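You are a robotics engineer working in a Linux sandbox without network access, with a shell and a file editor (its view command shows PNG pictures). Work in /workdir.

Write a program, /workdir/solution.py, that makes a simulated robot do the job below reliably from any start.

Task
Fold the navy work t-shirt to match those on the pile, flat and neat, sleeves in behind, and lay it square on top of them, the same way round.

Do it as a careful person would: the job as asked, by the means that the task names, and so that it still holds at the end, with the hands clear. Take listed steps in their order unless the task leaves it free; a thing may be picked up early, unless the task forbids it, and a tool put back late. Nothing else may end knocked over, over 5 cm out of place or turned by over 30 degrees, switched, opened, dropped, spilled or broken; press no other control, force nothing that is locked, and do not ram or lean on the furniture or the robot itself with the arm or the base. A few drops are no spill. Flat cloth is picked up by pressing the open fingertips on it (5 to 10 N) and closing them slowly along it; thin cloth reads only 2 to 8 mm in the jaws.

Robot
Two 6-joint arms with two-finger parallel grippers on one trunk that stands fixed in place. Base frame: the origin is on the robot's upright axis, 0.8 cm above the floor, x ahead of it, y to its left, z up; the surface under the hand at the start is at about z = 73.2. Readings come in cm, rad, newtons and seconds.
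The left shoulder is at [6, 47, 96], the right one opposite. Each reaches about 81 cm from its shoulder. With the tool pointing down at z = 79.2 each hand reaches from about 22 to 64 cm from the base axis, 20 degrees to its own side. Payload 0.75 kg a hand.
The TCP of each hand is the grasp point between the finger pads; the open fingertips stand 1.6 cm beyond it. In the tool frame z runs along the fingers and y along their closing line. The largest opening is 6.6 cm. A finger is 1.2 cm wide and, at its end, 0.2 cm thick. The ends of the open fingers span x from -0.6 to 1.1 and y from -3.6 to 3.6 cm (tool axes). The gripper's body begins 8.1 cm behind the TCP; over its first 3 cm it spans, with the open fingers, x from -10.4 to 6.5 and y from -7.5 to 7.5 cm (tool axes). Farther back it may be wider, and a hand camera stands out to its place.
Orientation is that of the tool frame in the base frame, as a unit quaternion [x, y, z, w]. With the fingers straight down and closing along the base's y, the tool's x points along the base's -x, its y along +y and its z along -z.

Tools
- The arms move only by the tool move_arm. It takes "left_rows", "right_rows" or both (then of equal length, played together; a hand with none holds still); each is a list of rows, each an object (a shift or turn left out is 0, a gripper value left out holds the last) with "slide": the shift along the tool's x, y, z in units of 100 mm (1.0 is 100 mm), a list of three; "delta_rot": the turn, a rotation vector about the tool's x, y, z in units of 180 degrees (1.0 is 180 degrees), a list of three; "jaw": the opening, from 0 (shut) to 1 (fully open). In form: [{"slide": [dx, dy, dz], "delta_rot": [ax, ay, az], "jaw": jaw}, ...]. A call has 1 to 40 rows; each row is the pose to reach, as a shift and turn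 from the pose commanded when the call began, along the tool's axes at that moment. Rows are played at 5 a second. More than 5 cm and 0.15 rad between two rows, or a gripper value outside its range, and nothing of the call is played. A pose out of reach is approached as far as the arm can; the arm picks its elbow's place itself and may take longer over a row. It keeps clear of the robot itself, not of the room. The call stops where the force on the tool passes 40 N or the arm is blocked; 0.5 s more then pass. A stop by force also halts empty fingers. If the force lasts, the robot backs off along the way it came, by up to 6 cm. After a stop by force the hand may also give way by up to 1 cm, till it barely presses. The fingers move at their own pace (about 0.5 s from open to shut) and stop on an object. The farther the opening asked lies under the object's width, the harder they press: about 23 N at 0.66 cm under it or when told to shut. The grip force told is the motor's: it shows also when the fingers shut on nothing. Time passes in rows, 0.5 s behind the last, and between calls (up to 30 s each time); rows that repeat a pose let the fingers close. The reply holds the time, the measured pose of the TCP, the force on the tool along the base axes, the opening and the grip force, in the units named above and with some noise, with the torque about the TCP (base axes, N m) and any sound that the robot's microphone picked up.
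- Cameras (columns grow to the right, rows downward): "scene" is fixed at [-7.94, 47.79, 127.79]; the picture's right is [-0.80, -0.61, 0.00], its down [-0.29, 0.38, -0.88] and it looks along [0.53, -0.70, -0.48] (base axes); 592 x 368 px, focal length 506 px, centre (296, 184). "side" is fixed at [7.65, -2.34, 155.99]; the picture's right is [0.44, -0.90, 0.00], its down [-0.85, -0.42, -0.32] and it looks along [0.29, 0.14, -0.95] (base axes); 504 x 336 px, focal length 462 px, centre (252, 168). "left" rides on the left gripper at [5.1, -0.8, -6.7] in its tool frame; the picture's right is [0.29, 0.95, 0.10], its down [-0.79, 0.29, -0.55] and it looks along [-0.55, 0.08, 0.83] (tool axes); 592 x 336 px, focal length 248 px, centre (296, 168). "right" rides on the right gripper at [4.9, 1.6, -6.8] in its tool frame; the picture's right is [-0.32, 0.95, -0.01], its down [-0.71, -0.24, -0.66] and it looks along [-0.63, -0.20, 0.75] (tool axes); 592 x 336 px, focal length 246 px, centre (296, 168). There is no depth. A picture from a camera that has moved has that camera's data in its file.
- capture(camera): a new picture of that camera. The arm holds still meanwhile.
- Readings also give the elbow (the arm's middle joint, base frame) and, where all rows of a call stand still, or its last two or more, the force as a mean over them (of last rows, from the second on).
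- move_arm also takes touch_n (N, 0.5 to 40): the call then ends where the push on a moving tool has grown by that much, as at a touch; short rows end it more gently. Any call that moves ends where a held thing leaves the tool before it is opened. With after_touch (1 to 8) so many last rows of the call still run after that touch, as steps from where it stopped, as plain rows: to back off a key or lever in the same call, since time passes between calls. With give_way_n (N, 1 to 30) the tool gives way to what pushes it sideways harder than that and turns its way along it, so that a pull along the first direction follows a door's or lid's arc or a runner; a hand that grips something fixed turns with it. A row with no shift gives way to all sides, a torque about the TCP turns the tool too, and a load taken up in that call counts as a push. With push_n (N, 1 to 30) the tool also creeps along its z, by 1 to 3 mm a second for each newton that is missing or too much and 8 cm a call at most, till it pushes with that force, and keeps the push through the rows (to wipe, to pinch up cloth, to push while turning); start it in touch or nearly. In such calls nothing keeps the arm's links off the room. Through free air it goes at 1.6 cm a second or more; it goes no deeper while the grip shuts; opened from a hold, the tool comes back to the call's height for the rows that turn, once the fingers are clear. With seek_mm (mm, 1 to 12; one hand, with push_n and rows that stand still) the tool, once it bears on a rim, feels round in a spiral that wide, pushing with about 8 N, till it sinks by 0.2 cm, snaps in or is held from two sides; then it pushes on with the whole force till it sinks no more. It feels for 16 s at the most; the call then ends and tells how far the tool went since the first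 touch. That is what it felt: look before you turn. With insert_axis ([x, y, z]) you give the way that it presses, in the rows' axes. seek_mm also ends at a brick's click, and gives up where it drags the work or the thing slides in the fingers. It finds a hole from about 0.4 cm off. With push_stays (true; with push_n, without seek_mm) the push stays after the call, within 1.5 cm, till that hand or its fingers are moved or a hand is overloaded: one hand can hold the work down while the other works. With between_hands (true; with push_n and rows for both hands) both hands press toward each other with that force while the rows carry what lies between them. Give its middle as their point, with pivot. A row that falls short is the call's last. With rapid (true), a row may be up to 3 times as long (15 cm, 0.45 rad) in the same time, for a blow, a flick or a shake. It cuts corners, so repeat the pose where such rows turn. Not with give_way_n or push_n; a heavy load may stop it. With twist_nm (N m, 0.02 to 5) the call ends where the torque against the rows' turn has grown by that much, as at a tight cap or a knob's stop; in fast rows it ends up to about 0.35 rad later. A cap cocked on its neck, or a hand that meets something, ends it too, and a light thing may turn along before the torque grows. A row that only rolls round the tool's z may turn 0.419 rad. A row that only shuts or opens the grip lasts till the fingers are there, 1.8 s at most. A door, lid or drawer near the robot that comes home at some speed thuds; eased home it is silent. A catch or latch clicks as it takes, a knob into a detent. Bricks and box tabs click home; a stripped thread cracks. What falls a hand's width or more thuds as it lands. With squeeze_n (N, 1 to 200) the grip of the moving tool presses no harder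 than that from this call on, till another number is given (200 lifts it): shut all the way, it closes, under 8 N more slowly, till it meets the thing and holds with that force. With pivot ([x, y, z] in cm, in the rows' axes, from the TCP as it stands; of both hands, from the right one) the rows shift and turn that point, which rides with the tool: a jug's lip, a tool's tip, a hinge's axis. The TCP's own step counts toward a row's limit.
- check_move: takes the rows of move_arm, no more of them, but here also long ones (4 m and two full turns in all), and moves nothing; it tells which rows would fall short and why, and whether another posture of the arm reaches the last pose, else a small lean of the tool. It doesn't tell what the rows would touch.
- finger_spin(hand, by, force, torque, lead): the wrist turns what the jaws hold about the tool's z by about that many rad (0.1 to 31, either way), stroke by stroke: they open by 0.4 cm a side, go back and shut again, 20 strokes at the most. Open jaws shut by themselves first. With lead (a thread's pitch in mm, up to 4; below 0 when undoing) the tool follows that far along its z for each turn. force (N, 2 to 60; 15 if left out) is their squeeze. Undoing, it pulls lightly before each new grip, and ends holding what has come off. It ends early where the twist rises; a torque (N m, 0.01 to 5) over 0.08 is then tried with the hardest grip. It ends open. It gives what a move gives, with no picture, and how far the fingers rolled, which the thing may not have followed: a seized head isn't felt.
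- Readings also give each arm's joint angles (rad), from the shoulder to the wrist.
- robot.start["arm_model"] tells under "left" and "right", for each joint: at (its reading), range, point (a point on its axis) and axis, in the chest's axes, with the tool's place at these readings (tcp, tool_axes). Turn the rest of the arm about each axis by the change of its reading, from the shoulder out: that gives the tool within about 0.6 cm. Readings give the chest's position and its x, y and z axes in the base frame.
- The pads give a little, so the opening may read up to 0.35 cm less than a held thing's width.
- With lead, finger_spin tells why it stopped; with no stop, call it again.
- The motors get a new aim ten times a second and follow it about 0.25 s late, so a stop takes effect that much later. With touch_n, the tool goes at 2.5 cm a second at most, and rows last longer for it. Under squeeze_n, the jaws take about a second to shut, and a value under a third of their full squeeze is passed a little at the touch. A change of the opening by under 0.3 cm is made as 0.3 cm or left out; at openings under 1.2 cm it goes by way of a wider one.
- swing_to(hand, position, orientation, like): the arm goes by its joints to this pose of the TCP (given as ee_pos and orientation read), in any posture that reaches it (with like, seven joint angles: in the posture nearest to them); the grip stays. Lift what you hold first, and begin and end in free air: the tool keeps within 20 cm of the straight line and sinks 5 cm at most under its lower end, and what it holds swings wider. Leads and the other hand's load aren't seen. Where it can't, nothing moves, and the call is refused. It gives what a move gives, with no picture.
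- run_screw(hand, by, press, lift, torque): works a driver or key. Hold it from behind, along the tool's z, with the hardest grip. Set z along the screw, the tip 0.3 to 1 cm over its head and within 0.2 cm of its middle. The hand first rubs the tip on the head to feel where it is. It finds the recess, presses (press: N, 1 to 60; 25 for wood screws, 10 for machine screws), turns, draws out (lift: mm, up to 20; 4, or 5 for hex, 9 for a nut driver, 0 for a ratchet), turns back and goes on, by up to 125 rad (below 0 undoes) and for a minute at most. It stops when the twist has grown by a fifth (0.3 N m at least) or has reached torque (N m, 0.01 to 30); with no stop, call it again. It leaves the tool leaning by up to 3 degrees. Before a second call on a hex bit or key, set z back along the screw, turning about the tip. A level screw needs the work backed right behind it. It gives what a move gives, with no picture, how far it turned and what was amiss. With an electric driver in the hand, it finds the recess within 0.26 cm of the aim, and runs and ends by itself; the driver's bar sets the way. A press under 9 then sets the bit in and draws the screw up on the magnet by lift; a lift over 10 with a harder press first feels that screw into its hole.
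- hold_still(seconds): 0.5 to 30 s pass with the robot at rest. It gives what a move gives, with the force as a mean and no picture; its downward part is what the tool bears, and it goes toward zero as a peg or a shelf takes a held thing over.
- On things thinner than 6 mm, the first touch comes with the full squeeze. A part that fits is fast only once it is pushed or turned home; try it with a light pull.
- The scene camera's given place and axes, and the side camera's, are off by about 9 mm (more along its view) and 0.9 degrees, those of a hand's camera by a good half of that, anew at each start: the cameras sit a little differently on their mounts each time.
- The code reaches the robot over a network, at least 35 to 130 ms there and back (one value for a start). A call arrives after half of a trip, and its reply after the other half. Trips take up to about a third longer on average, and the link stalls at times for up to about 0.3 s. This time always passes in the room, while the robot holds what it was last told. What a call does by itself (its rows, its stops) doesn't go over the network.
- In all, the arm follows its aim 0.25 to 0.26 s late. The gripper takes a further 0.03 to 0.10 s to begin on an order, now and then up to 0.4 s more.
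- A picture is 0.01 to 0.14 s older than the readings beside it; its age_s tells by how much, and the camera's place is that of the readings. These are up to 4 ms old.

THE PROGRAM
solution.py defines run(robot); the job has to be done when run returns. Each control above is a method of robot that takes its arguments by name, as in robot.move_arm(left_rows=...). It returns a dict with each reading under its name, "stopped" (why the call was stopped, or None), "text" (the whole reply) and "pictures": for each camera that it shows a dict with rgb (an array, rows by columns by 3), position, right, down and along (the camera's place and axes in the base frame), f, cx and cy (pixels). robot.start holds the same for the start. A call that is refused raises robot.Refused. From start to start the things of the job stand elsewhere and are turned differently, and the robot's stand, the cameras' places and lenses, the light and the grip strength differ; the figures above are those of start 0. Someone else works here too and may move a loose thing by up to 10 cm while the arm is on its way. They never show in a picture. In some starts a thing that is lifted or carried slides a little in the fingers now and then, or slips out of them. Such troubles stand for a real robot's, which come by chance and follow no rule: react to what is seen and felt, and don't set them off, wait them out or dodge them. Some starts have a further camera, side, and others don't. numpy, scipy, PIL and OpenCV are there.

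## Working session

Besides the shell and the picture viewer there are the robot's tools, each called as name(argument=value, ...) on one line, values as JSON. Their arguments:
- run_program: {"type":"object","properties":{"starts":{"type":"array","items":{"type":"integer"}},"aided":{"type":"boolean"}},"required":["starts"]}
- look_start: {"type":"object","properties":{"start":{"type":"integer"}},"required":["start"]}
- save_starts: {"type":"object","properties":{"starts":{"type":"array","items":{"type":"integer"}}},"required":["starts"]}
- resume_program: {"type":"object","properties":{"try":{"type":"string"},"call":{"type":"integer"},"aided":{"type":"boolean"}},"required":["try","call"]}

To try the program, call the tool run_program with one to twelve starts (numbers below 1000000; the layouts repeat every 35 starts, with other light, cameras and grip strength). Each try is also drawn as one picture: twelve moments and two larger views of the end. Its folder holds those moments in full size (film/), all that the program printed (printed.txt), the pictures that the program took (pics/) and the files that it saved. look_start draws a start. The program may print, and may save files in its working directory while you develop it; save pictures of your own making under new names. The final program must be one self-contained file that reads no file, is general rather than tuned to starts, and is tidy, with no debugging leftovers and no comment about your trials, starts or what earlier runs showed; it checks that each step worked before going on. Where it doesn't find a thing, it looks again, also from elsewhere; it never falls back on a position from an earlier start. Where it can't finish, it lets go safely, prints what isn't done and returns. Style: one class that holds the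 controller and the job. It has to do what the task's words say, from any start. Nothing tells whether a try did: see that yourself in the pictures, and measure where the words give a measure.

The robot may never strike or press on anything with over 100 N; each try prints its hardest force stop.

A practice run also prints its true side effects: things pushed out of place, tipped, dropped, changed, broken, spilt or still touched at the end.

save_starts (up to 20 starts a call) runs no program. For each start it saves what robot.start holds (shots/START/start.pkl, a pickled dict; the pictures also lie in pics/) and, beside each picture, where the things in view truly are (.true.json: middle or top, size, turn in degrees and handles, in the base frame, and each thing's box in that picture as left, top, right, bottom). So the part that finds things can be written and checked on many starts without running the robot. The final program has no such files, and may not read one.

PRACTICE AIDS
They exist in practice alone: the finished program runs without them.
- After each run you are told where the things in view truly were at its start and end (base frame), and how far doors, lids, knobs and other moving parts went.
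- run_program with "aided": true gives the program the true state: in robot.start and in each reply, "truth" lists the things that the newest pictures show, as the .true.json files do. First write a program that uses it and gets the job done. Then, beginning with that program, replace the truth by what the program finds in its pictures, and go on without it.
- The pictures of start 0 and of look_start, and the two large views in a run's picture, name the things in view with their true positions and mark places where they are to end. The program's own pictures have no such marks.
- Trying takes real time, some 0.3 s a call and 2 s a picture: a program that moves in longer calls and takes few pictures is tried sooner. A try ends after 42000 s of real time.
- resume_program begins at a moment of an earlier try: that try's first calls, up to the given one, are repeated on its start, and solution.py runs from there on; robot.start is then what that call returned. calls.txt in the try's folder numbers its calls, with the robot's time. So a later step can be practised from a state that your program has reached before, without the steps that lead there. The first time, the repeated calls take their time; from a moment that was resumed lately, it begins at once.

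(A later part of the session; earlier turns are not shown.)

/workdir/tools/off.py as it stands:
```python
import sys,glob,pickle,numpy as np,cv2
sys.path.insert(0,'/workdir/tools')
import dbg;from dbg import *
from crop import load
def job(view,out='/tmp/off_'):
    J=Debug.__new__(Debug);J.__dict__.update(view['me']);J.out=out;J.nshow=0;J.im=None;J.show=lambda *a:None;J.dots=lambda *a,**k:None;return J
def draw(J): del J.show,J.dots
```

View /workdir/view/a.png

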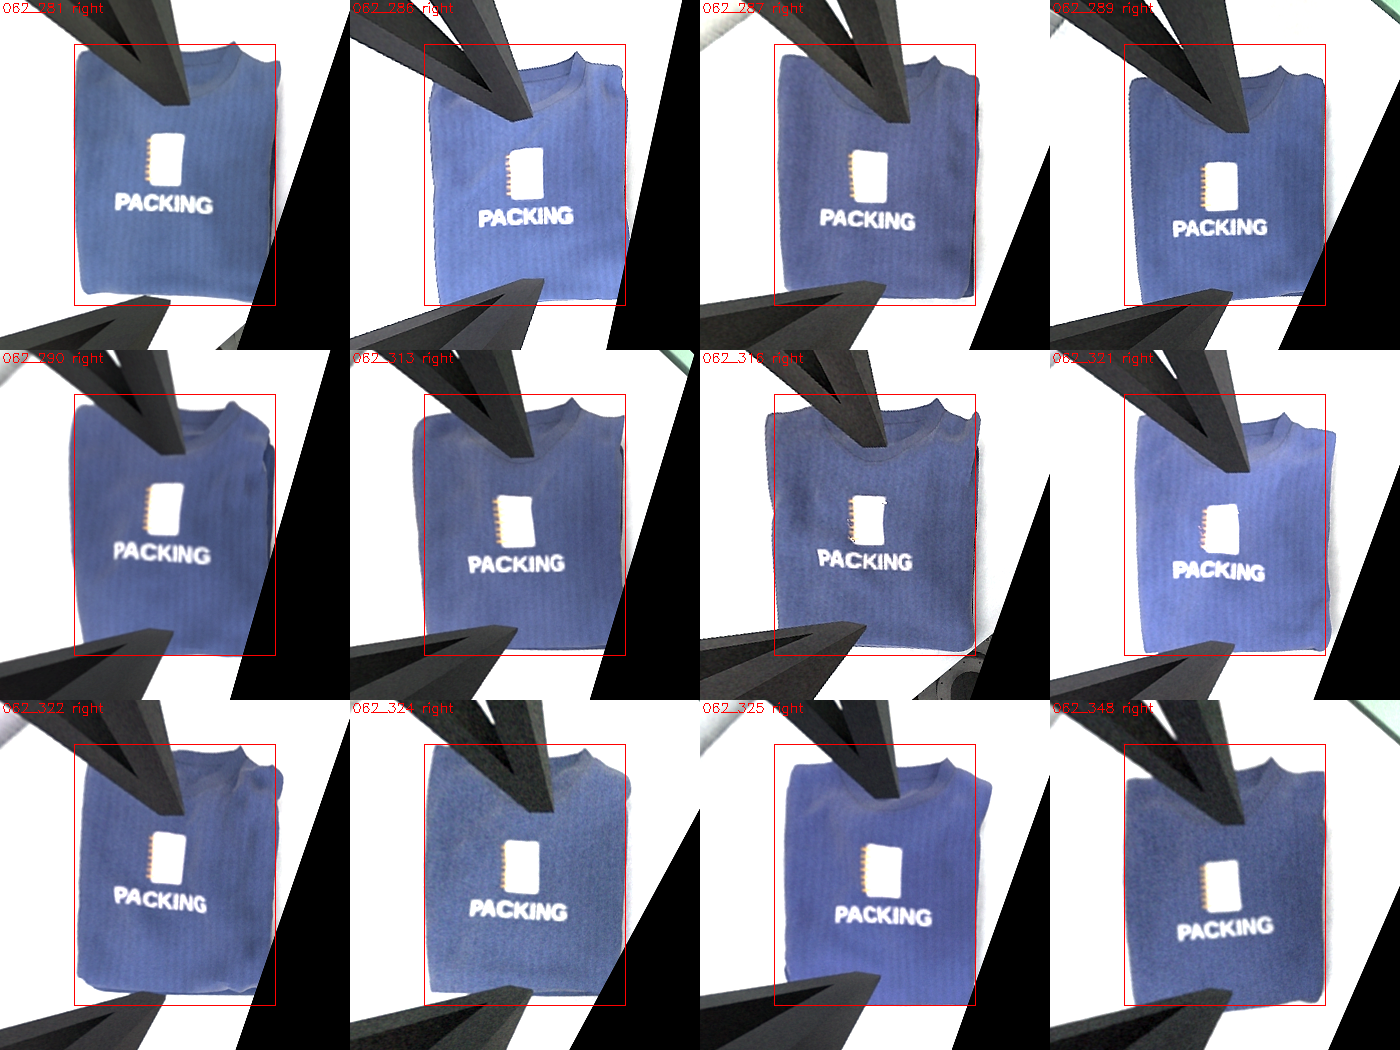

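```bash
cd /workdir && grep -n -A25 "TUG" runs/062_start348/log.txt | cut -c1-220 | head -60; cat src/1_head.py src/2_motion.py
```

```text
162:TUG 10.9 2.1
163-[ 2839 t=218.7 #159] | r [ 66.3 -21.9 5.5] e=[ 0.2 -0.2 1.2] ln=18 F=[-2 -2 18] w=4.59/0
164-[ 2965 t=224.5 #160] | r [ 65.9 -20.7 5.2] e=[-0.2 0.9 0.9] ln=18 F=[ 0 2 13] w=0.0/3
165-[ 3003 t=226.7 #161] | r [ 66.4 -21.1 5.4] e=[-0. 0.9 -6.9] ln=20 F=[6 1 3] w=2.98/0
166-TROUBLE a move ended early (right hand out of reach, approached as far as the arm can) Traceback (most recent call last):
167-  File "solution.py", line 1065, in run
168-    part()
169-    ~~~~^^
170-  File "solution.py", line 1057, in fold
171-    self.square_up()
172-    ~~~~~~~~~~~~~~^^
173-  File "solution.py", line 1013, in square_up
174-    self.tug(top - 4.4 if miss < 0 else bottom + 3.8, -miss)
175-    ~~~~~~~~^^^^^^^^^^^^^^^^^^^^^^^^^^^^^^^^^^^^^^^^^^^^^^^^
176-  File "solution.py", line 1003, in tug
177-    self.let_go({'right': 0.5 * way})
178-    ~~~~~~~~~~~^^^^^^^^^^^^^^^^^^^^^^
179-  File "solution.py", line 357, in let_go
180-    self.glide(goals, jaw=opening)
181-    ~~~~~~~~~~^^^^^^^^^^^^^^^^^^^^
182-  File "solution.py", line 252, in glide
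183-    self.arrived(list(goals))
184-    ~~~~~~~~~~~~^^^^^^^^^^^^^
185-  File "solution.py", line 224, in arrived
186-    raise (Slipped if 'left the tool' in why else Setback)(f'a move ended early ({why})')
187-<run_path>.Setback: a move ended early (right hand out of reach, approached as far as the arm can)
"""Folds a crumpled t-shirt like those on the pile and lays it square on top of them.

Lengths are in cm and headings in degrees, in the base frame; heights count from the table top.
"""
import itertools

import cv2
import numpy as np
from scipy import ndimage
from scipy.optimize import least_squares
from scipy.spatial.transform import Rotation

# The robot: arm lengths, the beam that carries the arms, and points round a gripper (tool axes, from the finger tips).
HANDS = ('left', 'right')
SIDE = {'left': 1, 'right': -1}
SHOULDER = {'left': np.array([6., 47., 96.]), 'right': np.array([6., -47., 96.])}
UPPER, FORE, WRIST, TIP, ELBOW_OFFSET, REACH = 30.59, 30.0, 19.98, 1.6, 0.197, 59.2
BEAM_X, BEAM_Z = 18.2, 87.2
HULL = np.array([*itertools.product((-10.4, -2, 6.5), (-7.5, 0, 7.5), (-9.7, -12.7)),
                 *itertools.product((-4, 4), (-4, 4), (-17, -21.6))])
FINGERS = np.array([(0, side * (3.6 + 0.4 * back), -back) for side in (-1, 1) for back in (2.5, 5, 7.5)])
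UP = np.array([0., 0., 1.])

# Likely size of the errors that calibration finds. Arm: joint zeros, joint give, camera mount. Fixed camera: its pose.
ARM_DOUBT = np.r_[np.radians([.5, .5, .7, 2.5, 1.5, 3, .4, .4, 1.5, 1, .4, .4, .4]), .3, .3, .3]
FIXED_DOUBT = np.diag([.01, .01, .01, .8, .8, .8])
ERRORS = {'left': slice(0, 16), 'right': slice(16, 32), 'scene': slice(32, 38), 'side': slice(38, 44)}

# Where the left hand's finger tips are for a first look at the table, the right one's opposite: x, y, z, yaw, lean.
OUTLOOKS = ((35, 35, 116.4, -45., 0.), (42, 30, 114.4, -90., 0.), (42, 20, 104.4, -90., 15.),
            (34, 12, 104.4, 0., 15.), (39.5, 8, 93.5, 0., 20.), (41.5, 40, 108.4, 0., 15.))

# The chart, a view of the table from straight above: its columns run along x, its rows along y.
CELL, ORIGIN, CHART = 0.2, np.array([6., -80.]), (440, 750)

# The shirt, lying flat: its width, its collar's width, and how far the fold across is from the hem.
HEM, COLLAR, HEM_TO_FOLD = 46.5, 14., 30.6

# The pile: its pose while the shirt is folded onto it, and the radius at which its friction acts when it turns.
DOCK, FRICTION_RADIUS = (np.array([48., -22.]), -55.), 13.2


class Setback(Exception):
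    """A step has not worked."""


class Slipped(Setback):
    """A hand has lost the shirt."""


class Moved(Setback):
    """The shirt no longer lies as the last pictures showed it."""


def unit(v):
    return np.asarray(v, float) / max(np.linalg.norm(v), 1e-9)


def heading(angle):
    return np.array([np.cos(np.radians(angle)), np.sin(np.radians(angle))])


def bearing(v):
    return np.degrees(np.arctan2(v[1], v[0]))


def wrap(angle):
    return (angle + 180) % 360 - 180


def offset(point, angle, ahead, left=0.):
    """The place so far ahead and to the left of point, for someone who faces along angle."""
    return np.asarray(point[:2], float) + ahead * heading(angle) + left * heading(angle + 90)


def arc(start, end, share):
    """The pose at that share of the steady shift and turn from one pose, a (place, heading), to another."""
    shift, turn = end[0] - start[0], end[1] - start[1]
    chord = share * np.sinc(share * turn / 360) / np.sinc(turn / 360) * np.linalg.norm(shift)
    return offset(start[0], bearing(shift) + (share - 1) * turn / 2, chord), start[1] + share * turn


def local(points, place, angle):
    """How far points lie ahead and to the left of a place, for someone who faces along angle."""
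    return (np.asarray(points) - place) @ np.array([heading(angle), heading(angle + 90)]).T


def disk(radius):
    size = 2 * int(round(radius / CELL)) + 1
    return cv2.getStructuringElement(cv2.MORPH_ELLIPSE, (size, size))


def places(mask):
    """Where the set cells of a chart lie."""
    return ORIGIN + CELL * np.argwhere(mask)[:, ::-1]


def sample(chart, points):
    """What a chart holds at these places."""
    cells = np.clip(np.rint((np.asarray(points) - ORIGIN) / CELL).astype(int), 0, np.array(CHART) - 1)
    return chart[cells[..., 1], cells[..., 0]]


def attitude(yaw, lean=0., toward=0.):
    """Tool axes: fingers down, turned by yaw, then leaned with the tips toward a bearing."""
    lean, toward = np.radians(lean), np.radians(toward)
    tilt = np.stack([lean * np.sin(toward), -lean * np.cos(toward), 0 * lean * toward], -1)
    turn = Rotation.from_rotvec(tilt) * Rotation.from_euler('z', yaw, degrees=True)
    return turn.as_matrix() @ np.diag([-1., 1., -1.])


def arm_shape(hand, tip, along):
    """For tools that point along these ways: wrist from the shoulder, upper arm's angle from upright, forearm's way."""
    wrist = tip - (WRIST + TIP) * along - SHOULDER[hand]
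    span, out = np.linalg.norm(wrist, axis=1), np.hypot(wrist[:, 0], wrist[:, 1])
    bend = np.arccos(np.clip((span ** 2 - UPPER ** 2 - FORE ** 2) / (2 * UPPER * FORE), -1, 1))
    upper = np.arctan2(out, wrist[:, 2]) - np.arctan2(FORE * np.sin(bend), UPPER + FORE * np.cos(bend))
    return wrist, upper, np.c_[(np.sin(upper + bend) / out)[:, None] * wrist[:, :2], np.cos(upper + bend)]


def strain(hand, tip, axes, floor, reach=REACH):
    """How far each attitude is from being usable with the finger tips at tip; 0 where it is."""
    wrist, upper, fore = arm_shape(hand, tip, axes[:, :, 2])
    pitch = np.arccos(np.clip((fore * axes[:, :, 2]).sum(1), -1, 1))
    hull = tip + np.einsum('nij,kj->nki', axes, np.r_[HULL, FINGERS])
    beam = np.minimum(BEAM_X - hull[..., 0], BEAM_Z - hull[..., 2]).max(1)
    over = [np.linalg.norm(wrist, axis=1) - reach, 20 * (upper - ELBOW_OFFSET - 1.17), 10 * (pitch - 2.08), beam,
            floor + 2.0 - hull[:, :len(HULL), 2].min(1)]
    return np.maximum(over, 0).sum(0)


def posture(hand, tip, yaw, floor, level=False):
    """The least leaning attitude that reaches tip, and its strain. level keeps both fingers equally high."""
    if level:
        lean = np.arange(-40., 48.)
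        toward, cost = np.full(len(lean), float(yaw)), abs(lean)
    else:
        lean, side = (g.ravel() for g in np.meshgrid(np.arange(0., 110., 2.), np.arange(-180., 180., 15.)))
        toward = bearing(tip - SHOULDER[hand]) + side
        cost = lean * (1 + abs(side) / 300)
    axes = attitude(yaw, lean, toward)
    bad = strain(hand, tip, axes, floor, REACH - 1 if level else REACH)
    best = np.argmin(1e4 * bad + cost)
    return axes[best], bad[best]


def levers(hand, tip, axes, point):
    """How each of an arm's errors turns (rows 0 to 2) and shifts (rows 3 to 5) a point that rides on its tool."""
    (wrist,), _, (fore,) = arm_shape(hand, tip, axes[None, :, 2])
    across = unit(np.cross(UP, wrist))
    pitch = np.cross(fore, axes[:, 2])
    pitch = unit(pitch * np.sign(pitch @ across) + 0.05 * across)
    hinges = np.array([UP, across, across, fore, pitch, axes[:, 2]])
    pivots = SHOULDER[hand] + np.array([0 * UP, 0 * UP, wrist - FORE * fore, wrist, wrist, wrist])
    joints = np.hstack([hinges, np.cross(hinges, point - pivots)]).T
    load = np.cross(hinges, tip - pivots)[:, 2] / [1, 50, 40, 10, 10, 1]
    return np.hstack([joints, (joints * load)[:, 1:5], np.kron(np.eye(2), axes)]) * ARM_DOUBT


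class ShirtFolder:
    """The controller and the job."""

    def __init__(self, robot):
        self.robot = robot
        self.state = dict(robot.start)
        self.errors = np.zeros(ERRORS['side'].stop)
        self.sent = {h: self.reading(h) for h in HANDS}
        self.aim = dict(self.sent)
        self.yaw = dict.fromkeys(HANDS, 0.)
        self.table = 74.
        self.edge = self.size = self.print = self.height = self.home = self.pile = None

    # ---------------------------------------------------------------- moving

    def reading(self, hand):
        """The finger tips and the tool's axes as the motors tell them."""
        axes = Rotation.from_quat(self.state[hand + '_orientation']).as_matrix()
        return np.array(self.state[hand + '_ee_pos']) + TIP * axes[:, 2], axes

    def amend(self, hand, pose, sign):
        """Turns a pose as read into the true one (sign 1), or a true one into what to ask for (sign -1)."""
        tip, axes = pose
        change = sign * levers(hand, tip, axes, tip)[:, :10] @ self.errors[ERRORS[hand]][:10]
        return tip + change[3:], Rotation.from_rotvec(change[:3]).as_matrix() @ axes

    def tip(self, hand):
        return self.amend(hand, self.reading(hand), 1)[0]

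    def lag(self, hand):
        return self.aim[hand][0] - self.tip(hand)

    def grip(self, hand):
        return self.state[hand + '_gripper_width'], self.state[hand + '_grip_force']

    def holds(self, hand, least=0.04):
        width, force = self.grip(hand)
        return least < width < 1.2 and force > 1.5

    def easy_yaw(self, hand, place, yaw):
        """The yaw nearest to the given one with which both fingers reach down to a place."""
        tip, yaws = np.r_[place, self.table - 0.5], yaw + np.arange(-60., 61., 3.)
        return min(yaws, key=lambda a: 1e3 * posture(hand, tip, a, self.table, True)[1] + abs(a - yaw))

    def swing(self, hand, tip, axes, yaw):
        """Takes an empty hand through free air to a pose."""
        pose = self.amend(hand, (np.array(tip, float), axes), -1)
        self.state.update(self.robot.swing_to(hand=hand, position=(pose[0] - TIP * pose[1][:, 2]).tolist(),
                                              orientation=Rotation.from_matrix(pose[1]).as_quat().tolist()))
        self.sent[hand], self.aim[hand], self.yaw[hand] = pose, (np.array(tip, float), axes), yaw
        self.arrived([hand])

    def arrived(self, hands):
        """Raises a setback if the last move was stopped, or has fallen well short."""
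        self.rep('move', hands)  #D
        why = self.state['stopped'] or next((k for k in self.state if 'out of reach' in k), None)
        if not why:
            return
        near = max(np.linalg.norm(self.lag(hand)) for hand in hands) < 3
        self.state = {k: v for k, v in self.state.items() if 'out of reach' not in k}
        for hand in HANDS if self.state['stopped'] else hands:
            self.sent[hand] = self.reading(hand)
            self.aim[hand] = self.amend(hand, self.sent[hand], 1)
        if self.state['stopped'] or not near:
            raise (Slipped if 'left the tool' in why else Setback)(f'a move ended early ({why})')

    def glide(self, goals, step=4.5, jaw=None, hold=0, **options):
        """Moves along straight lines, step a row. goals: for each hand equally many (finger tips, tool axes)."""
        paths = {h: [self.sent[h]] for h in goals}
        for poses in zip(*goals.values()):
            ends = {h: self.amend(h, pose, -1) for h, pose in zip(goals, poses)}
            moves = {h: (tip - paths[h][-1][0], Rotation.from_matrix(axes @ paths[h][-1][1].T).as_rotvec())
                     for h, (tip, axes) in ends.items()}
            count = 1 + int(max(max(np.linalg.norm(shift) / step, np.linalg.norm(turn) / 0.14) - 0.02
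                                for shift, turn in moves.values()))
            for h, (shift, turn) in moves.items():
                tip, axes = paths[h][-1]
                paths[h] += [(tip + t * shift, Rotation.from_rotvec(t * turn).as_matrix() @ axes)
                             for t in np.arange(1, count + 1) / count]
        paths = {h: path[1:] + path[-1:] * hold for h, path in paths.items()}
        self.aim.update({h: poses[-1] for h, poses in goals.items()})
        grip = {} if jaw is None else {'jaw': float(jaw)}
        for first in range(0, max(map(len, paths.values())), 40):
            rows = {}
            for h, path in paths.items():
                (tip0, axes0), part = self.sent[h], path[first:first + 40]
                rows[h + '_rows'] = [
                    {'slide': (axes0.T @ (tip - tip0 - TIP * (axes - axes0)[:, 2]) / 10).tolist(),
                     'delta_rot': (Rotation.from_matrix(axes0.T @ axes).as_rotvec() / np.pi).tolist(), **grip}
                    for tip, axes in part]
            self.state.update(self.robot.move_arm(**rows, **options))
            self.sent.update({h: path[:first + 40][-1] for h, path in paths.items()})
            self.arrived(list(goals))

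    def go(self, ways, step=4.5, **options):
        """ways: for each hand equally many (x, y, height[, yaw]). The tools lean only as far as they must."""
        at = {h: np.r_[self.aim[h][0], self.yaw[h]] for h in ways}
        goals = {h: [] for h in ways}
        for points in zip(*ways.values()):
            ends = {h: np.r_[p, at[h][len(p):]] + [0, 0, self.table, 0] for h, p in zip(ways, points)}
            count = 1 + int(max(max(np.linalg.norm((ends[h] - at[h])[:3]) / (2 * step), abs(ends[h] - at[h])[3] / 45)
                                for h in ways))
            for h, t in itertools.product(ways, np.arange(1, count + 1) / count):
                *tip, yaw = at[h] + t * (ends[h] - at[h])
                goals[h].append((np.array(tip), posture(h, np.array(tip), yaw, self.table)[0]))
                if (b := strain(h, np.array(tip), goals[h][-1][1][None], self.table)[0]) > 0: log('  !! strain', h, np.array(tip), b)  #D
            at = ends
        for h in ways:
            self.yaw[h] = at[h][3]
        self.glide(goals, step, **options)

    def carry(self, ways, **options):
        """Moves the hands that hold the shirt, and checks that they still do."""
        self.go(ways, **options)
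        if not all(map(self.holds, ways)):
            raise Slipped('the shirt has slipped out of the fingers')

    def press(self, spots, height=0., jaw=0., level=True, force=5., views=None):
        """Sets the finger tips down on what lies at about that height. spots: for each hand (place, yaw).

        With the views that the spots were chosen from, it first makes sure that the cloth still lies as they show it.
        """
        poses, above = {}, {}
        for h, (place, yaw) in spots.items():
            tip = np.r_[place, self.table + height]
            axes, bad = posture(h, tip, yaw, self.table + height, level)
            if bad > 0.8:
                raise Setback(f'the {h} hand cannot reach {np.round(place)}')
            tip += UP * max(-1.1 * axes[2, 0], 0.6 * axes[2, 0])
            poses[h], self.yaw[h] = (tip, axes), yaw
            tip = tip + 3 * UP - 8 * axes[:, 2]
            above[h] = [(tip, posture(h, tip, yaw, self.table, level)[0])]
        self.glide(above, jaw=jaw)
        if views and self.has_moved(views, spots):
            raise Moved('the shirt keeps being moved')
        self.glide({h: [(tip + 2 * UP, axes)] for h, (tip, axes) in poses.items()})
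        free = {h: self.state[h + '_force'][2] for h in spots}
        poses = {h: (tip + self.lag(h) * [0.7, 0.7, 0], axes) for h, (tip, axes) in poses.items()}
        give = {h: min(1, (np.linalg.norm(spots[h][0] - SHOULDER[h][:2]) / 40) ** 2) for h in spots}
        deeper = {h: [(tip + d * UP, axes) for d in (1.6, 0.9, 0.45 - 0.3 * give[h])]
                  for h, (tip, axes) in poses.items()}
        for _ in range(16):
            try:
                self.glide(deeper)
            except Setback:
                if 'force' not in (self.state['stopped'] or ''):
                    raise
            lack = {h: force + free[h] - self.state[h + '_force'][2] for h in spots if self.lag(h)[2] > -0.9}
            deeper = {h: [(self.aim[h][0] - UP * give[h] * (0.25 + min(f, 6) / 15), self.aim[h][1])]
                      for h, f in lack.items() if f > 0}
            if not deeper:
                return
        raise Setback('the finger tips have met nothing')

    def tighten(self, hand):
        """Fingers may stop short of their full squeeze; asked for a little more, they go on to it."""
        force = self.grip(hand)[1]
        if self.holds(hand) and force < 24:
            for squeeze in (force + 4, 200):
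                self.glide({hand: [self.aim[hand]]}, jaw=0, squeeze_n=squeeze)
            log('TIGHT', hand, force, self.grip(hand))  #D

    def pinch(self, spots, views, opening, enough, inward=(0, 0)):
        """Pinches up flat cloth till the fingers hold enough of it, and tells where they did.

        spots: for each hand (place, yaw). enough: tells from width and force whether a hold is good.
        inward: the shift from one try to the next.
        """
        spots, wanting = dict(spots), list(spots)
        for more in (0, 1, 2):
            self.press({h: spots[h] for h in wanting}, jaw=min(1, opening + 0.2 * more), force=5 + 2 * more,
                       views=None if more else views)
            down = {h: self.aim[h] for h in wanting}
            self.glide({h: [down[h]] * 2 for h in wanting}, jaw=0, squeeze_n=18)
            self.glide({h: [(tip + d * UP, axes) for d in (0.2, 1, 3)] for h, (tip, axes) in down.items()},
                       jaw=0, squeeze_n=200)
            for h in wanting:
                self.tighten(h)
            log('PINCH', self.stage, more, {h: (self.state[h + '_gripper_width'], self.state[h + '_grip_force']) for h in wanting})  #D
            wanting = [h for h in wanting if not (self.holds(h) and (more == 2 or enough(*self.grip(h))))]
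            if not wanting:
                return {h: place for h, (place, _) in spots.items()}
            self.glide({h: [(down[h][0] + 1.5 * UP, down[h][1])] for h in wanting}, jaw=opening)
            for h in wanting:
                place = spots[h][0] + inward
                yaw = self.easy_yaw(h, place, spots[h][1])
                if posture(h, np.r_[place, self.table], yaw, self.table, True)[1] < 0.5:
                    spots[h] = place, yaw
        raise Setback('a pinch has caught no cloth')

    def let_go(self, ways, opening=0.45):
        """Opens the hands and lifts them off. ways: for each hand the level shift with which it leaves."""
        goals = {}
        for h, way in ways.items():
            tip, axes = self.aim[h]
            goals[h] = [(tip, axes), (tip + np.r_[0.5 * way, 0.6], axes)]
            goals[h] += [(p, posture(h, p, self.yaw[h], self.table)[0]) for p in tip + [(*way, 2.5), (*way, 8)]]
        self.glide(goals, jaw=opening)

    def feel(self, place, height):
        """The z of the surface at a place, by touch."""
        self.press({'right': (place, 0.)}, height + 0.6, jaw=0.2, level=False)
        z = self.tip('right')[2]
        self.go({'right': [(*place, 14)]})
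        return z
```

```bash
cd /workdir && for s in 313 316 324 321 322 325 348 281 289 286 287 290; do ls -d runs/*_start$s | tr '\n' ' '; grep -h "LEAD" runs/062_start$s/log.txt; done; cat tools/side.py | head -60
```

```text
runs/052_start313 runs/053_start313 runs/054_start313 runs/055_start313 runs/056_start313 runs/061_start313 runs/062_start313 DRIFT 2.7    LEAD 1.8245000000000013
runs/061_start316 runs/062_start316 DRIFT 2.7    LEAD 2.6275
runs/057_start324 runs/062_start324 DRIFT 2.7    LEAD 2.0910000000000015
runs/057_start321 runs/062_start321 DRIFT 2.7    LEAD 1.3575
runs/057_start322 runs/062_start322 DRIFT 2.7    LEAD 0.11549999999999894
runs/057_start325 runs/062_start325 DRIFT 2.7    LEAD 0.34999999999999976
runs/061_start348 runs/062_start348 DRIFT 2.7    LEAD 0.7389999999999991
runs/046_start281 runs/049_start281 runs/051_start281 runs/061_start281 runs/062_start281 DRIFT 2.7    LEAD 0.9199999999999998
runs/046_start289 runs/049_start289 runs/062_start289 DRIFT 2.7    LEAD 1.0909999999999993
runs/046_start286 runs/062_start286 DRIFT 2.7    LEAD -1.773999999999999
runs/046_start287 runs/062_start287 DRIFT 2.7    LEAD 1.5750000000000002
runs/046_start290 runs/047_start290 runs/048_start290 runs/062_start290 DRIFT 2.7    LEAD 1.4065000000000016
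# side.py RUNS: left/right side positions along the pile from the check views (believed pile frame) against truth
import sys,glob,re
sys.path.insert(0,'/workdir/tools')
from off import *
R=[]
for r in sys.argv[1:]:
  for d in sorted(glob.glob(f'/workdir/runs/{r}_start*'),key=lambda d:int(d.split('start')[1])):
    A=load(d.split('/')[-1],'check',['right'])
    for i in range(0,len(A)-1,2):
        V=A[i:i+2];J=job(V[0]);T=V[-1]['things']
        cloth,bare,marks=J.chart(V,J.height+1.5);line=J.outline(cloth);line=line[sample(cv2.dilate(np.uint8(bare),disk(1.0)),line)>0];x,y=local(line,*J.pile).T
        med=lambda m:np.median(x[m]) if m.sum()>2 else np.nan
        o=[med((abs(y*s-c)<w)&(x*e>8)) for s in(1,-1) for e,c,w in((1,10,1.5),(-1,8.5,3))]
        m,a,f=J.match([(marks,J.print)],*J.pile,0.7);o+=[*local(m,*J.pile),a-J.pile[1]]
        if 'navy' in T:
            p=T['fold'];c=local(np.array(T['navy']['corners'])[:,:2],p['centre'][:2],p['yaw']+90);c=c[np.argsort(bearing(c.T)%360)];o+=[c[0,0],c[1,0],c[3,0],c[2,0]]
        R.append(o);print(d.split('start')[1].rjust(4),' '.join('%5.1f'%v for v in o))
print('      shL   botL  shR   botR  px    py    pa  | true topL botL topR botR')
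R=np.array(R)
for n,x in(('med',np.nanmedian(R,0)),('std',np.nanstd(R,0))):print('%4s'%n,' '.join('%5.1f'%v for v in x))
np.save('/tmp/side.npy',R)
```

```bash
cd /workdir && cat src/3_vision.py src/4_find.py; cat tools/build.sh tools/sum.sh
```

```text
    # ---------------------------------------------------------------- seeing

    def shoot(self, camera):
        """A picture, with how the robot's errors bear on the pose of its camera."""
        view = dict(self.robot.capture(camera=camera)['pictures'][camera])
        view['position'] = np.array(view['position'], float)
        view['levers'] = np.zeros((6, len(self.errors)))
        view['levers'][:, ERRORS[camera]] = (levers(camera, *self.reading(camera), view['position'])
                                             if camera in HANDS else FIXED_DOUBT)
        self.keep(view, camera)  #D
        return view

    def look(self, spots, height=40.):
        """Pictures from above. spots: for each hand the place that it is to see."""
        goals = {}
        for h, spot in spots.items():
            way = np.asarray(spot, float) - SHOULDER[h][:2]
            for lean in (15., 10., 5., 0., -6., -12.):
                out = np.linalg.norm(way) + 5 - lean / 6 - height * np.tan(np.radians(24 - lean))
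                tip = np.r_[offset(SHOULDER[h], bearing(way), np.clip(out, 26, 46)), self.table + height - 8]
                tip[0] = max(tip[0], 27)
                axes = attitude(bearing(way), lean, bearing(way) + 180)
                if strain(h, tip, axes[None], self.table)[0] == 0:
                    break
            goals[h], self.yaw[h] = [(tip, axes)], bearing(way)
        self.glide(goals, jaw=1, hold=1)
        return [self.shoot(h) for h in spots]

    def search(self, find, *sights):
        """Looks at these spots, then from elsewhere, till find has what it seeks. Gives the views and its result."""
        views = []
        for ahead, out in ((0, 0), (-8, 6), (7, -6)):
            for spots in sights:
                views += self.look({h: np.add(spot, (ahead, out * SIDE[h])) for h, spot in spots.items()})
            try:
                return views, find(views)
            except Setback as trouble:
                failure = trouble
                log('SEARCH', trouble)  #D
        raise failure

    def flatten(self, view, image, height):
        """Draws an image of a view onto the chart, as if all that it shows lay at that height."""
        change = view['levers'] @ self.errors
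        axes = Rotation.from_rotvec(change[:3]).apply([view['right'], view['down'], view['along']])
        lens = np.array([[view['f'], 0, view['cx']], [0, view['f'], view['cy']], [0, 0, 1]])
        plane = np.c_[[CELL, 0, 0], [0, CELL, 0], np.r_[ORIGIN, self.table + height] - view['position'] - change[3:]]
        return cv2.warpPerspective(image, lens @ axes @ plane, CHART, flags=cv2.INTER_LINEAR | cv2.WARP_INVERSE_MAP)

    def colours(self, view, height):
        """Charts of where one view shows navy cloth, and where something light: the table, or the print."""
        rgb = self.flatten(view, cv2.GaussianBlur(np.float32(view['rgb']), (0, 0), 0.7), height)
        some = rgb[::6, ::6].reshape(-1, 3)
        some = some[some.min(1) > 0]
        if len(some) < 50:
            return np.zeros((2, *rgb.shape[:2]), bool)
        white = np.median(some[some.min(1) >= max(np.percentile(some.min(1), (92, 99.3)) * (1, 0.75))], 0)
        red, green, blue = cv2.split(rgb / white + np.float32(0.03))
        navy = np.uint8((blue > 1.3 * red) & (blue > 1.2 * green))
        navy = cv2.dilate(cv2.morphologyEx(navy, cv2.MORPH_OPEN, disk(CELL)), disk(CELL)) > 0
        return navy, green > 0.6

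    def chart(self, views, height=0.4):
        """Charts of the cloth, of the bare table round it and of the light print on it, as the views agree on them."""
        navy, light = np.any([self.colours(view, height) for view in views], 0)
        cloth = cv2.morphologyEx(np.uint8(navy), cv2.MORPH_CLOSE, disk(0.6)) > 0
        cloth = ndimage.binary_fill_holes(cloth & ~light)
        self.show(views, height, cloth, light)  #D
        return cloth, light & ~cloth, light & cloth

    def has_moved(self, views, spots):
        """Whether the hands' cameras now show the cloth round these spots elsewhere than the views did."""
        cloth, bare, _ = self.chart(views)
        for h, (place, _) in spots.items():
            navy, light = self.colours(self.shoot(h), 0.4)
            clash = cv2.erode(np.uint8(cloth & light & ~navy | bare & navy), disk(1.2))
            near = np.linalg.norm(places(clash) - place, axis=1) < 6
            log('moved', h, near.sum(), 'depth %.1f' % max([0, *sample(CELL * ndimage.distance_transform_edt(cloth & light | bare & navy), place + np.argwhere(disk(6)) * CELL - 6)]))  #D
            if near.any():
                return True
        return False

    def landmarks(self, view):
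        """Marks on the cloth that can be found again in other views: chart places, rays as read, descriptions."""
        grey = np.log(self.flatten(view, np.float32(view['rgb']).mean(2), 3) + 12)
        grey = np.uint8(np.clip(128 + 170 * (grey - cv2.GaussianBlur(grey, (0, 0), 12)), 0, 255))
        near = cv2.morphologyEx(np.uint8(self.colours(view, 3)[0]), cv2.MORPH_CLOSE, np.ones((31, 31)))
        sift = cv2.SIFT_create(600, contrastThreshold=0.02)
        marks = {k.pt: cv2.KeyPoint(*k.pt, k.size, 0, k.response, k.octave)
                 for k in sift.detect(grey, cv2.dilate(near, disk(0.4)))}
        if len(marks) < 6:
            return None
        marks, looks = sift.compute(grey, list(marks.values()))
        spots = ORIGIN + CELL * np.array([k.pt for k in marks])
        rays = np.c_[spots, np.full(len(spots), self.table + 3)] - view['position']
        return spots, rays / np.linalg.norm(rays, axis=1)[:, None], np.sqrt(looks / looks.sum(1)[:, None])

    def calibrate(self, views):
        """Finds the errors of arms and cameras, and a first table height, by making the views' rays meet.

        Tells whether they do.
        """
        found = [(i, marks) for i, marks in enumerate(map(self.landmarks, views)) if marks]
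        pairs = []
        for (i, (spots_i, rays_i, looks_i)), (j, (spots_j, rays_j, looks_j)) in itertools.combinations(found, 2):
            unlike = np.sqrt(np.maximum(2 - 2 * looks_i @ looks_j.T, 0))
            unlike[np.linalg.norm(spots_i[:, None] - spots_j, axis=2) > 14] = 9
            match, (best, second) = unlike.argmin(1), np.sort(unlike, 1)[:, :2].T
            good = np.flatnonzero((best < np.minimum(0.78 * second, 0.5)) & (best == unlike.min(0)[match]))
            if len(good) >= 6:
                pairs += [(i, j, rays_i[k], rays_j[match[k]]) for k in good[::max(1, len(good) // 30)]]
        if len(pairs) < 200:
            return False
        i, j, rays_i, rays_j = map(np.array, zip(*pairs))
        effects, cameras = np.array([v['levers'] for v in views]), np.array([v['position'] for v in views])

        def meet(errors):
            change = effects @ errors
            turns, eyes = Rotation.from_rotvec(change[:, :3]), cameras + change[:, 3:]
            a, b, base = turns[i].apply(rays_i), turns[j].apply(rays_j), eyes[j] - eyes[i]
            normal, off_a, off_b = np.cross(a, b), np.cross(base, a), np.cross(base, b)
            miss = (normal * base).sum(1) / np.sqrt((off_a ** 2 + off_b ** 2).sum(1))
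            return miss, eyes[i, 2] + a[:, 2] * (off_b * normal).sum(1) / (normal ** 2).sum(1)

        def costs(errors, scale):
            miss = meet(errors)[0] / scale
            return np.r_[np.sign(miss) * np.sqrt(2 * np.log1p(miss ** 2 / 2)), errors]

        errors = np.zeros_like(self.errors)
        for scale in (0.05, 0.015, 0.004):
            errors = least_squares(costs, errors, args=(scale,), max_nfev=25).x
        miss, z = meet(errors)
        log('calibrated', len(miss), 'inliers %.2f' % np.mean(abs(miss) < 0.008))  #D
        if np.mean(abs(miss) < 0.008) < 0.75:
            return False
        self.errors, self.table = errors, np.percentile(z[abs(miss) < 0.005], 10) - 0.6
        self.aim = {h: self.amend(h, self.sent[h], 1) for h in HANDS}
        return True

    @staticmethod
    def outline(mask):
        """The border of the largest patch of a chart, counterclockwise, a point each CELL."""
        contours = cv2.findContours(np.uint8(mask), cv2.RETR_EXTERNAL, cv2.CHAIN_APPROX_NONE)[0]
        border = max(contours, key=cv2.contourArea, default=())
        if len(border) < 200:
            raise Setback('the cloth is not in sight')
        line = ORIGIN + CELL * border[::1 if cv2.contourArea(border, True) > 0 else -1, 0]
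        line = ndimage.gaussian_filter1d(line, 1, axis=0, mode='wrap')
        run = np.r_[0, np.cumsum(np.linalg.norm(np.diff(line, axis=0), axis=1))]
        return np.transpose([np.interp(np.arange(0, run[-1], CELL), run, c) for c in line.T])

    @staticmethod
    def corners(line, bare, least):
        """The indices at which an outline turns outward by at least that angle, with bare table round it."""
        span = int(1.6 / CELL)
        before, after = line - np.roll(line, span, 0), np.roll(line, -span, 0) - line
        turn = wrap(bearing(after.T) - bearing(before.T))
        peaks = np.flatnonzero((turn > least) & (turn == ndimage.maximum_filter1d(turn, 2 * span, mode='wrap')))
        clear = sample(cv2.dilate(np.uint8(bare), disk(1.4)), line)
        return [k for k in peaks if clear.take(range(k - span, k + span), mode='wrap').mean() > 0.85]

    @staticmethod
    def patches(cloth):
        """The separate things in a chart of cloth, also where they touch, the largest first."""
        cores, count = ndimage.label(ndimage.distance_transform_edt(cloth) > 9 / CELL)
        nearest = ndimage.distance_transform_edt(cores == 0, return_distances=False, return_indices=True)
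        owner = cores[tuple(nearest)] * ndimage.binary_propagation(cores, mask=cloth)
        return sorted((owner == k + 1 for k in range(count)), key=np.sum, reverse=True)

    # ---------------------------------------------------------------- finding

    def find_edge(self, views):
        """The table's near edge, as x over y."""
        cloth, bare, _ = self.chart(views, 0)
        top = cv2.morphologyEx(np.uint8(cloth | bare), cv2.MORPH_CLOSE, disk(1))
        line = self.outline(cv2.morphologyEx(top, cv2.MORPH_OPEN, disk(3)))
        ys = [y for y in range(-40, 41, 2) if np.any(abs(line[:, 1] - y) < 0.5)]
        near = np.float32([(line[abs(line[:, 1] - y) < 0.5, 0].min(), y) for y in ys])
        dx, dy, x, y = cv2.fitLine(near, cv2.DIST_L1, 0, 0.01, 0.01).ravel()
        return np.poly1d([dx / dy, x - y * dx / dy])

    @staticmethod
    def badge(marks):
        """The middle of the largest solid patch of print, if there is one."""
        labels, count = ndimage.label(cv2.morphologyEx(np.uint8(marks), cv2.MORPH_OPEN, disk(1.6)))
        return places(max((labels == k + 1 for k in range(count)), key=np.sum)).mean(0) if count else None

    def measure_pile(self, views):
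        """Finds the pile, the printed patch that is all but a rectangle, and takes its measures."""
        cloth, _, marks = self.chart(views, 2.5)
        for patch in self.patches(cloth):
            points, badge = places(patch), self.badge(marks & patch)
            middle, size, angle = cv2.minAreaRect(np.float32(points))
            if badge is None or len(points) * CELL ** 2 < 0.82 * np.prod(size) or not 1.1 < max(size) / min(size) < 1.6:
                continue
            angle += 90 * (size[0] < size[1])
            angle += 180 * ((places(marks & patch).mean(0) - badge) @ heading(angle) > 0)
            band = abs((points - middle) @ heading(angle)) < 10
            self.size = np.array([max(size), band.sum() * CELL ** 2 / 20])
            self.pile = np.array(middle), wrap(angle)
            self.print = local(places(marks & patch)[::12], *self.pile)
            log('pile', self.pile, self.size, local(badge, *self.pile), len(self.print))  #D
            return
        raise Setback('the pile is not in sight')

    @staticmethod
    def match(terms, middle, angle, spin=2.):
        """The pose, near the given one, at which sets of points cover most of their charts, and that sum of shares."""
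        terms = [(cv2.GaussianBlur(np.float32(chart), (0, 0), 2), points) for chart, points in terms]
        for step, count in ((0.8, 18), (0.15, 8)):
            grid = middle + step * np.array(list(itertools.product(range(-count, count + 1), repeat=2)))
            fits = []
            for a in angle + spin * step * np.arange(-count, count + 1):
                turn = np.array([heading(a), heading(a + 90)])
                score = sum(sample(chart, grid[:, None] + points @ turn).mean(1) for chart, points in terms)
                fits.append((score.max(), a, grid[score.argmax()]))
            fit, angle, middle = max(fits, key=lambda f: f[0])
        return middle, angle, fit

    def match_pile(self, views, middle, angle, height=2.5):
        """The pose, near the given one, at which the pile's rim and print fit the pictures best, and how well."""
        cloth, bare, marks = self.chart(views, height)
        t = np.linspace(-0.85, 0.85, 12)
        rim = np.concatenate([np.c_[t, 0 * t + s][:, ::d] for s in (-1, 1) for d in (1, -1)])
        outward = np.trunc(rim)
        rim = rim * self.size / 2
        collar = outward[:, 0] > 0
        inner = np.r_[rim - outward * np.where(collar, 4.5, 0.6)[:, None], rim * 0.5]
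        terms = [(bare, rim + outward * 0.6), (cloth - 2. * bare - 1, inner), (marks, self.print)]
        return self.match(terms, middle, angle)

    def beside_pile(self, cloth, margin=2.):
        """A chart of cloth without the pile."""
        corners = [offset(*self.pile, *((self.size / 2 + margin) * s)) for s in ((1, 1), (1, -1), (-1, -1), (-1, 1))]
        labels, _ = ndimage.label(cv2.fillConvexPoly(np.uint8(cloth), np.int32((corners - ORIGIN) / CELL), 0))
        return labels == 1 + np.bincount(labels.ravel(), minlength=2)[1:].argmax()

    def hem_corners(self, views, guess, strung_out):
        """The corners of the hem, for each hand its own. Those of a heap lie toward the robot, far apart.

        Those of a shirt that has been strung out by one of them lie near the guess.
        """
        cloth, bare, _ = self.chart(views)
        line = self.outline(self.beside_pile(cloth))
        x, y = places(np.ones_like(bare)).T
        corners = line[self.corners(line, bare | (x < self.edge(y) + 0.5).reshape(bare.shape), 42)]
        self.dots(corners, (0, 255, 255)); self.dots(guess.values(), (255, 0, 255))  #D

        def fits(left, right):
            if strung_out:
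                return (np.linalg.norm(left - right) > HEM - 9
                        and max(np.linalg.norm(left - guess['left']), np.linalg.norm(right - guess['right'])) < 14)
            along = bearing(left - right)
            return abs(along - 90) < 70 and max(local(line, left, along)[:, 1]) < 6

        pairs = [(a, b) for a, b in itertools.permutations(corners, 2)
                 if HEM / 2 < np.linalg.norm(a - b) < HEM + 2 and fits(a, b)]
        if not pairs:
            raise Setback('the corners of the hem are not in sight')
        return dict(zip(HANDS, min(pairs, key=lambda pair: sum(p[0] - self.edge(p[1]) for p in pair)
                                   - 0.7 * np.linalg.norm(pair[0] - pair[1]))))

    def waist(self, views, corners):
        """On the shirt laid with its hem flat: where the fold across meets each side. corners are guesses."""
        cloth, bare, _ = self.chart(views)
        shirt = self.beside_pile(cloth, 0.5)
        rim = np.array([(0, y) for y in np.arange(-0.9, 1, 0.1)]
                       + [(-x, y) for x in np.arange(0.05, 1, 0.1) for y in (-1, 1)])
        outer, inner = (rim * (HEM_TO_FOLD, HEM / 2 + gap) + (gap, 0) for gap in (1.5, -2))
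        middle, axis = (corners['left'] + corners['right']) / 2, bearing(corners['left'] - corners['right']) - 90
        middle, _, fit = self.match([(bare, outer), (shirt, inner)], middle, axis, 0.7)
        log('waist fit %.2f' % fit, middle - (corners['left'] + corners['right']) / 2)  #D
        line, ends = self.outline(shirt), {}
        for h in HANDS:
            ahead, out = (local(line, middle, axis) * (1, SIDE[h]) - (0, HEM / 2)).T
            hem = ahead[(abs(ahead) < 6) & (abs(out + 5.5) < 3)]
            side = out[(abs(ahead + HEM_TO_FOLD - 5) < 5) & (abs(out) < 7)]
            if fit < 1.4 or min(len(hem), len(side)) < 15:
                raise Setback('the lower half of the shirt does not lie flat')
            ends[h] = offset(middle, axis, np.median(hem) - HEM_TO_FOLD, (HEM / 2 + np.median(side) - 2.2) * SIDE[h])
        self.dots(ends.values())  #D
        return ends

    def shoulder(self, views, neck, axis):
        """On the shirt folded in half: where the left fold starts, near the shoulder. neck and axis are guesses."""
        cloth, bare, marks = self.chart(views)
        shirt = self.beside_pile(cloth, 0.5)
        middle, angle, fit = self.match([(marks & shirt, self.print)], offset(neck, axis, 18), axis + 180, 0.7)
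        if fit < 0.3:
            raise Setback('the print is not in sight')
        line = self.outline(shirt)
        tip = offset(middle, angle, self.size[0] / 2 + 0.5, -COLLAR / 2)
        tips = [p for p in line[self.corners(line, bare, 30)] if np.linalg.norm(p - tip) < 4]
        log('shoulder: print', middle, 'axis %.1f fit %.2f' % (angle - 180, fit), 'tips', [local(p, middle, angle) for p in tips])  #D
        tip = min(tips, key=lambda p: np.linalg.norm(p - tip), default=tip)
        axis = bearing(middle - tip) + np.degrees(np.arctan(COLLAR / (self.size[0] + 1)))
        spot = offset(tip, axis, 8, (self.size[1] - COLLAR) / 2 - 0.3)
        self.dots([middle, tip, spot]); log('shoulder: tip', tip, 'axis %.1f' % axis, spot)  #D
        return spot

    def fold_end(self, views, corner):
        """On the shirt folded in half: where the left fold ends, near the far edge. corner is a guess."""
        cloth, bare, _ = self.chart(views)
        line = self.outline(cloth)
        ends = [k for k in self.corners(line, bare, 30) if np.linalg.norm(line[k] - corner) < 12]
        if not ends:
            raise Setback('the corner of the fold is not in sight')
        end = max(ends, key=lambda k: line[k] @ heading(55))
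        fold = line.take(range(end, end - int(20 / CELL), -1), 0, mode='wrap')
        k = np.argmax(np.linalg.norm(fold - line[end], axis=1) > (HEM - self.size[1]) / 2 + 1.7)
        spot = offset(fold[k], bearing(fold[k + 25] - fold[k - 25]) + 90, -1.2)
        self.dots([line[end], spot]); log('fold end', line[end], spot)  #D
        return spot

#!/bin/bash
# build.sh [final]
cd /workdir
if [ "$1" = final ]; then cat src/[1-8]_*.py | grep -v '#D$' > solution.py; else cat src/[1-9]_*.py > solution.py; fi
cat src/[1-9]_*.py > /workdir/tools/dbg.py
python3 -m py_compile solution.py
#!/bin/bash
# sum.sh RUN : key lines, edges, packet picture
cd /workdir; S=$(ls -d runs/$1_start* | sed 's/.*start//' | sort -n)
for s in $S; do echo -n "#$s "; grep -h '^VAR {.[a-z]\|^PINCH\|^TUG\|^span\|^inspect\|^SEARCH\|^TROUBLE\|^table\|^moved [a-z]* [1-9]\|Error' runs/$1_start$s/log.txt | tr -d "'{}:,()[]" | sed 's/left //; s/right //; s/\([0-9]\.[0-9][0-9]\)[0-9]*/\1/g; s/PINCH \(...\)[a-z]*/\1/; s/^table.*edge *[^ ]* */edge /; s/\(0\.[0-9]*\) \([0-9]*\)\.[0-9]\b/\1\/\2/g; s/^span [^ ]*/len/; s/inspect beyond\( [^ ]*\).*/bey\1/' | tr '\n' ';'; echo; done
python3 tools/edges.py $1 | cut -c1-${W:-82}
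python3 tools/pk.py ${C:-4} $(for s in $S; do echo $1_$s:check:right:-2; done)
```

```bash
cd /workdir && python3 tools/side.py 057 058 061; grep -h "^DRIFT" runs/057_start32[1-5]/log.txt runs/061_start31[36]/log.txt; diff <(grep -A32 "def lay_on_pile" old/src_061/5_job.py) <(grep -A32 "def lay_on_pile" src/5_job.py)
```

```text
 319  18.2 -18.1  17.1 -17.2   2.5   1.3  -1.2  18.4 -15.9  15.1 -17.2
 320  17.8 -17.0  16.9 -17.1   2.1   2.0  -4.1  16.4 -17.3  15.9 -16.3
 321  17.1 -18.1  15.3 -17.4   0.7   2.6  -0.2  15.5 -19.3  14.8 -18.0
 321  16.7 -16.4  15.6 -17.1   2.1   3.1  -5.8  16.7 -17.0  14.8 -17.5
 322  16.5 -18.0  16.9 -17.3   1.8   1.6   0.6  15.6 -17.4  16.4 -16.5
 322  16.8 -17.1  17.1 -17.2   2.1   1.3  -2.5  16.1 -16.6  16.5 -16.2
 323  18.3 -16.3  16.2 -17.0   1.5   1.1  -5.3  16.9 -15.2  15.0 -16.3
 323  16.7 -17.6  15.8 -17.1   0.1   1.5   2.8  14.6 -17.0  15.2 -16.7
 324  15.2 -19.4  15.7 -16.7  -0.0   1.3   5.3  13.5 -19.9  14.4 -16.6
 324  15.6 -19.3  15.6 -16.7   0.1   1.5   5.3  13.6 -19.9  14.5 -16.6
 324  17.2 -16.3  16.1 -16.7   2.0   2.3  -2.0  15.2 -16.6  14.6 -16.4
 325  16.9 -18.4  16.7 -17.8   1.5   1.9  -0.0  16.1 -17.5  15.3 -18.2
 325  17.5 -16.5  17.0 -17.8   2.6   2.4  -7.9  16.9 -15.2  15.6 -18.1
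 326  19.5 -18.3  16.7 -17.1   2.6   1.6  -4.8  18.1 -17.1  15.7 -17.3
 326  18.6 -18.6  16.3 -17.6   1.7   2.3  -0.8  16.2 -18.6  15.9 -17.6
 327  18.4 -17.9  16.8 -17.5   2.6   1.8  -3.6  17.9 -18.6  14.5 -18.0
 328  17.9 -18.1  16.5 -17.7   1.3   1.2  -5.9  15.9 -18.0  14.9 -17.5
 330  17.3 -17.5  16.7 -18.2   1.3   1.0  -3.1  15.8 -17.2  15.2 -17.8
 331  17.3 -19.0  15.9 -17.9   1.6   2.8  -0.7  16.4 -17.5  14.0 -17.0
 331  17.1 -17.3  16.2 -17.9   2.7   2.9  -4.8  17.0 -15.4  14.3 -16.9
 332  18.0 -19.0  16.5 -18.2   1.2   1.5  -5.6  16.5 -18.9  14.2 -17.3
 333  19.5 -16.2  18.0 -17.0   2.9   0.3  -5.3  18.8 -15.0  15.7 -16.2
 333  18.6 -16.3  18.0 -17.1  -1.7   0.4   5.7  17.2 -16.0  16.0 -16.5
 335  18.7 -16.4  16.7 -17.7   2.9   0.9  -5.3  19.2 -14.5  14.8 -18.1
 336  18.8 -16.0  16.9 -17.0   1.9   1.6  -7.7  17.5 -15.1  16.1 -16.0
 337  18.4 -16.9  17.5 -17.1   2.6   1.3  -4.6  18.3 -15.6  16.0 -16.5
 338  18.5 -16.1  17.5 -17.2   1.5   1.7  -7.1  16.6 -16.2  15.0 -16.0
 339  19.6 -15.9  18.5 -17.1   1.4   1.0  -7.1  18.4 -14.2  17.0 -15.2
 339  17.5 -16.4  17.4 -17.1  -1.8   0.5   5.9  17.1 -16.2  17.2 -15.5
 341  16.6 -19.3  17.3 -17.5   1.4   1.5   0.4  15.4 -18.2  16.1 -16.5
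 343  16.9 -17.4  15.4 -17.4   0.5   4.4  -1.7  16.5 -16.7  13.6 -16.3
 346  16.2 -17.2  15.6 -16.5   0.5   1.0  -2.0  16.2 -16.4  13.7 -16.1
 347  16.2 -17.2  15.7 -16.9   0.4   1.9  -2.1  15.0 -16.2  13.8 -17.8
 349  16.3 -18.9  15.3 -16.8   0.4   1.7   3.9  14.2 -19.5  13.9 -16.9
 281  16.6 -19.6  17.2 -17.7   0.6   1.0  -0.6  14.6 -19.2  14.2 -17.6
 281  17.1 -18.7  17.5 -17.7   0.6   0.1  -2.5  15.4 -18.5  14.4 -17.7
 293  17.8 -17.4  16.4 -16.9   1.4   1.4  -1.4  17.1 -16.6  16.2 -16.3
 298  17.5 -18.1  17.4 -17.0   1.6   1.0  -2.9  15.8 -18.7  16.2 -16.5
 302  16.6 -17.0  16.0 -16.7   0.9   0.7  -3.8  15.3 -17.9  15.2 -15.2
 304  15.1 -18.5  15.4 -17.5   1.0   1.3  -7.2  12.7 -18.7  15.3 -17.0
 304  15.5 -16.7  15.4 -17.3   1.0   0.2  -5.1  14.7 -16.1  15.2 -16.3
 313  16.2 -19.5  16.6 -17.5   1.0   0.1   2.5  14.1 -19.9  15.9 -17.5
 313  17.3 -18.4  16.7 -17.4   0.6   0.3  -2.5  14.6 -18.9  15.5 -17.5
 316  15.3 -20.6  17.0 -18.6   0.3   2.0   4.8  12.9 -21.8  16.1 -18.2
 316  15.9 -20.4  17.1 -18.6  -0.2   0.2  -1.3  13.3 -21.8  16.1 -18.1
 316  16.6 -19.6  16.9 -18.4   0.7   0.4  -1.5  14.0 -20.8  16.4 -18.0
 342  18.1 -16.4  18.0 -16.8   1.5  -0.2  -1.5  16.5 -17.3  16.3 -16.9
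 345  17.5 -16.3  16.8 -17.2   1.8   1.0  -5.0  16.2 -16.6  14.5 -17.0
 348  14.6 -19.6  14.3 -17.1  -0.5   1.5   7.2  13.3 -20.9  13.7 -15.8
 348  15.8 -18.5  14.4 -16.7   0.8   0.6  -1.3  13.4 -19.8  13.9 -15.9
      shL   botL  shR   botR  px    py    pa  | true topL botL topR botR
 med  17.2 -17.8  16.7 -17.2   1.3   1.3  -2.0  16.1 -17.3  15.2 -16.9
 std   1.2   1.3   0.9   0.5   1.0   0.9   3.8   1.6   1.8   0.9   0.8
8c8,9
<         drift = 2.4 - 0.4 * local(self.pile[0], *DOCK)[1]
---
>         lead = 0.22 * (self.pile[1] - DOCK[1]) + 0.35 * (self.pile[0] - DOCK[0])[1] - 0.9
>         tilt = 0.4 * lead * var('tilt', 0); log('DRIFT 2.7    LEAD', lead); lead *= 1 - var('tilt', 0)  #D
14,15c15,16
<             return {h: [np.r_[offset(end, out, ahead, aside(h, z, *taut) - share * drift), z + self.height]
<                         for ahead, share, z, *taut in points] for h in HANDS}
---
>             return {h: [np.r_[offset(end, out, ahead, aside(h, z, *taut) - drift), z + self.height - SIDE[h] * tilt * (z > 30)]
>                         for ahead, drift, z, *taut in points] for h in HANDS}
17c18,19
<         up_and_over = [(start + moved * (end - start), axis + turned * (out + 90 - axis), z)
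---
>         shift = offset(end, self.pile[1], lead) - start
>         up_and_over = [(start + moved * shift, axis + turned * (out + 90 - axis), z)
22,24c24,26
<         way_out = [(-0.7, 0, hang + 15), (10.8, 0.45, hang + 1), (20.3, 0.67, hang - 3.5),
<                    (width + 0.7, 1, width - 6.5)]
<         way_back = [(width - 9.5, 1, width - 2), (width - 14, 1, width - 7.5), (4, 0, 5.5)]
---
>         way_out = [(-0.7, lead, hang + 15), (10.8, lead + 1.2, hang + 1), (20.3, lead + 1.8, hang - 3.5),
>                    (width + 0.7, lead + 2.7, width - 6.5)]
>         way_back = [(width - 9.5, lead + 2.7, width - 2), (width - 14, lead + 2.7, width - 7.5), (4, 0, 5.5)]
32,33d33
<     def pat(self):
<         """Pats the folds along both sides flat."""
```

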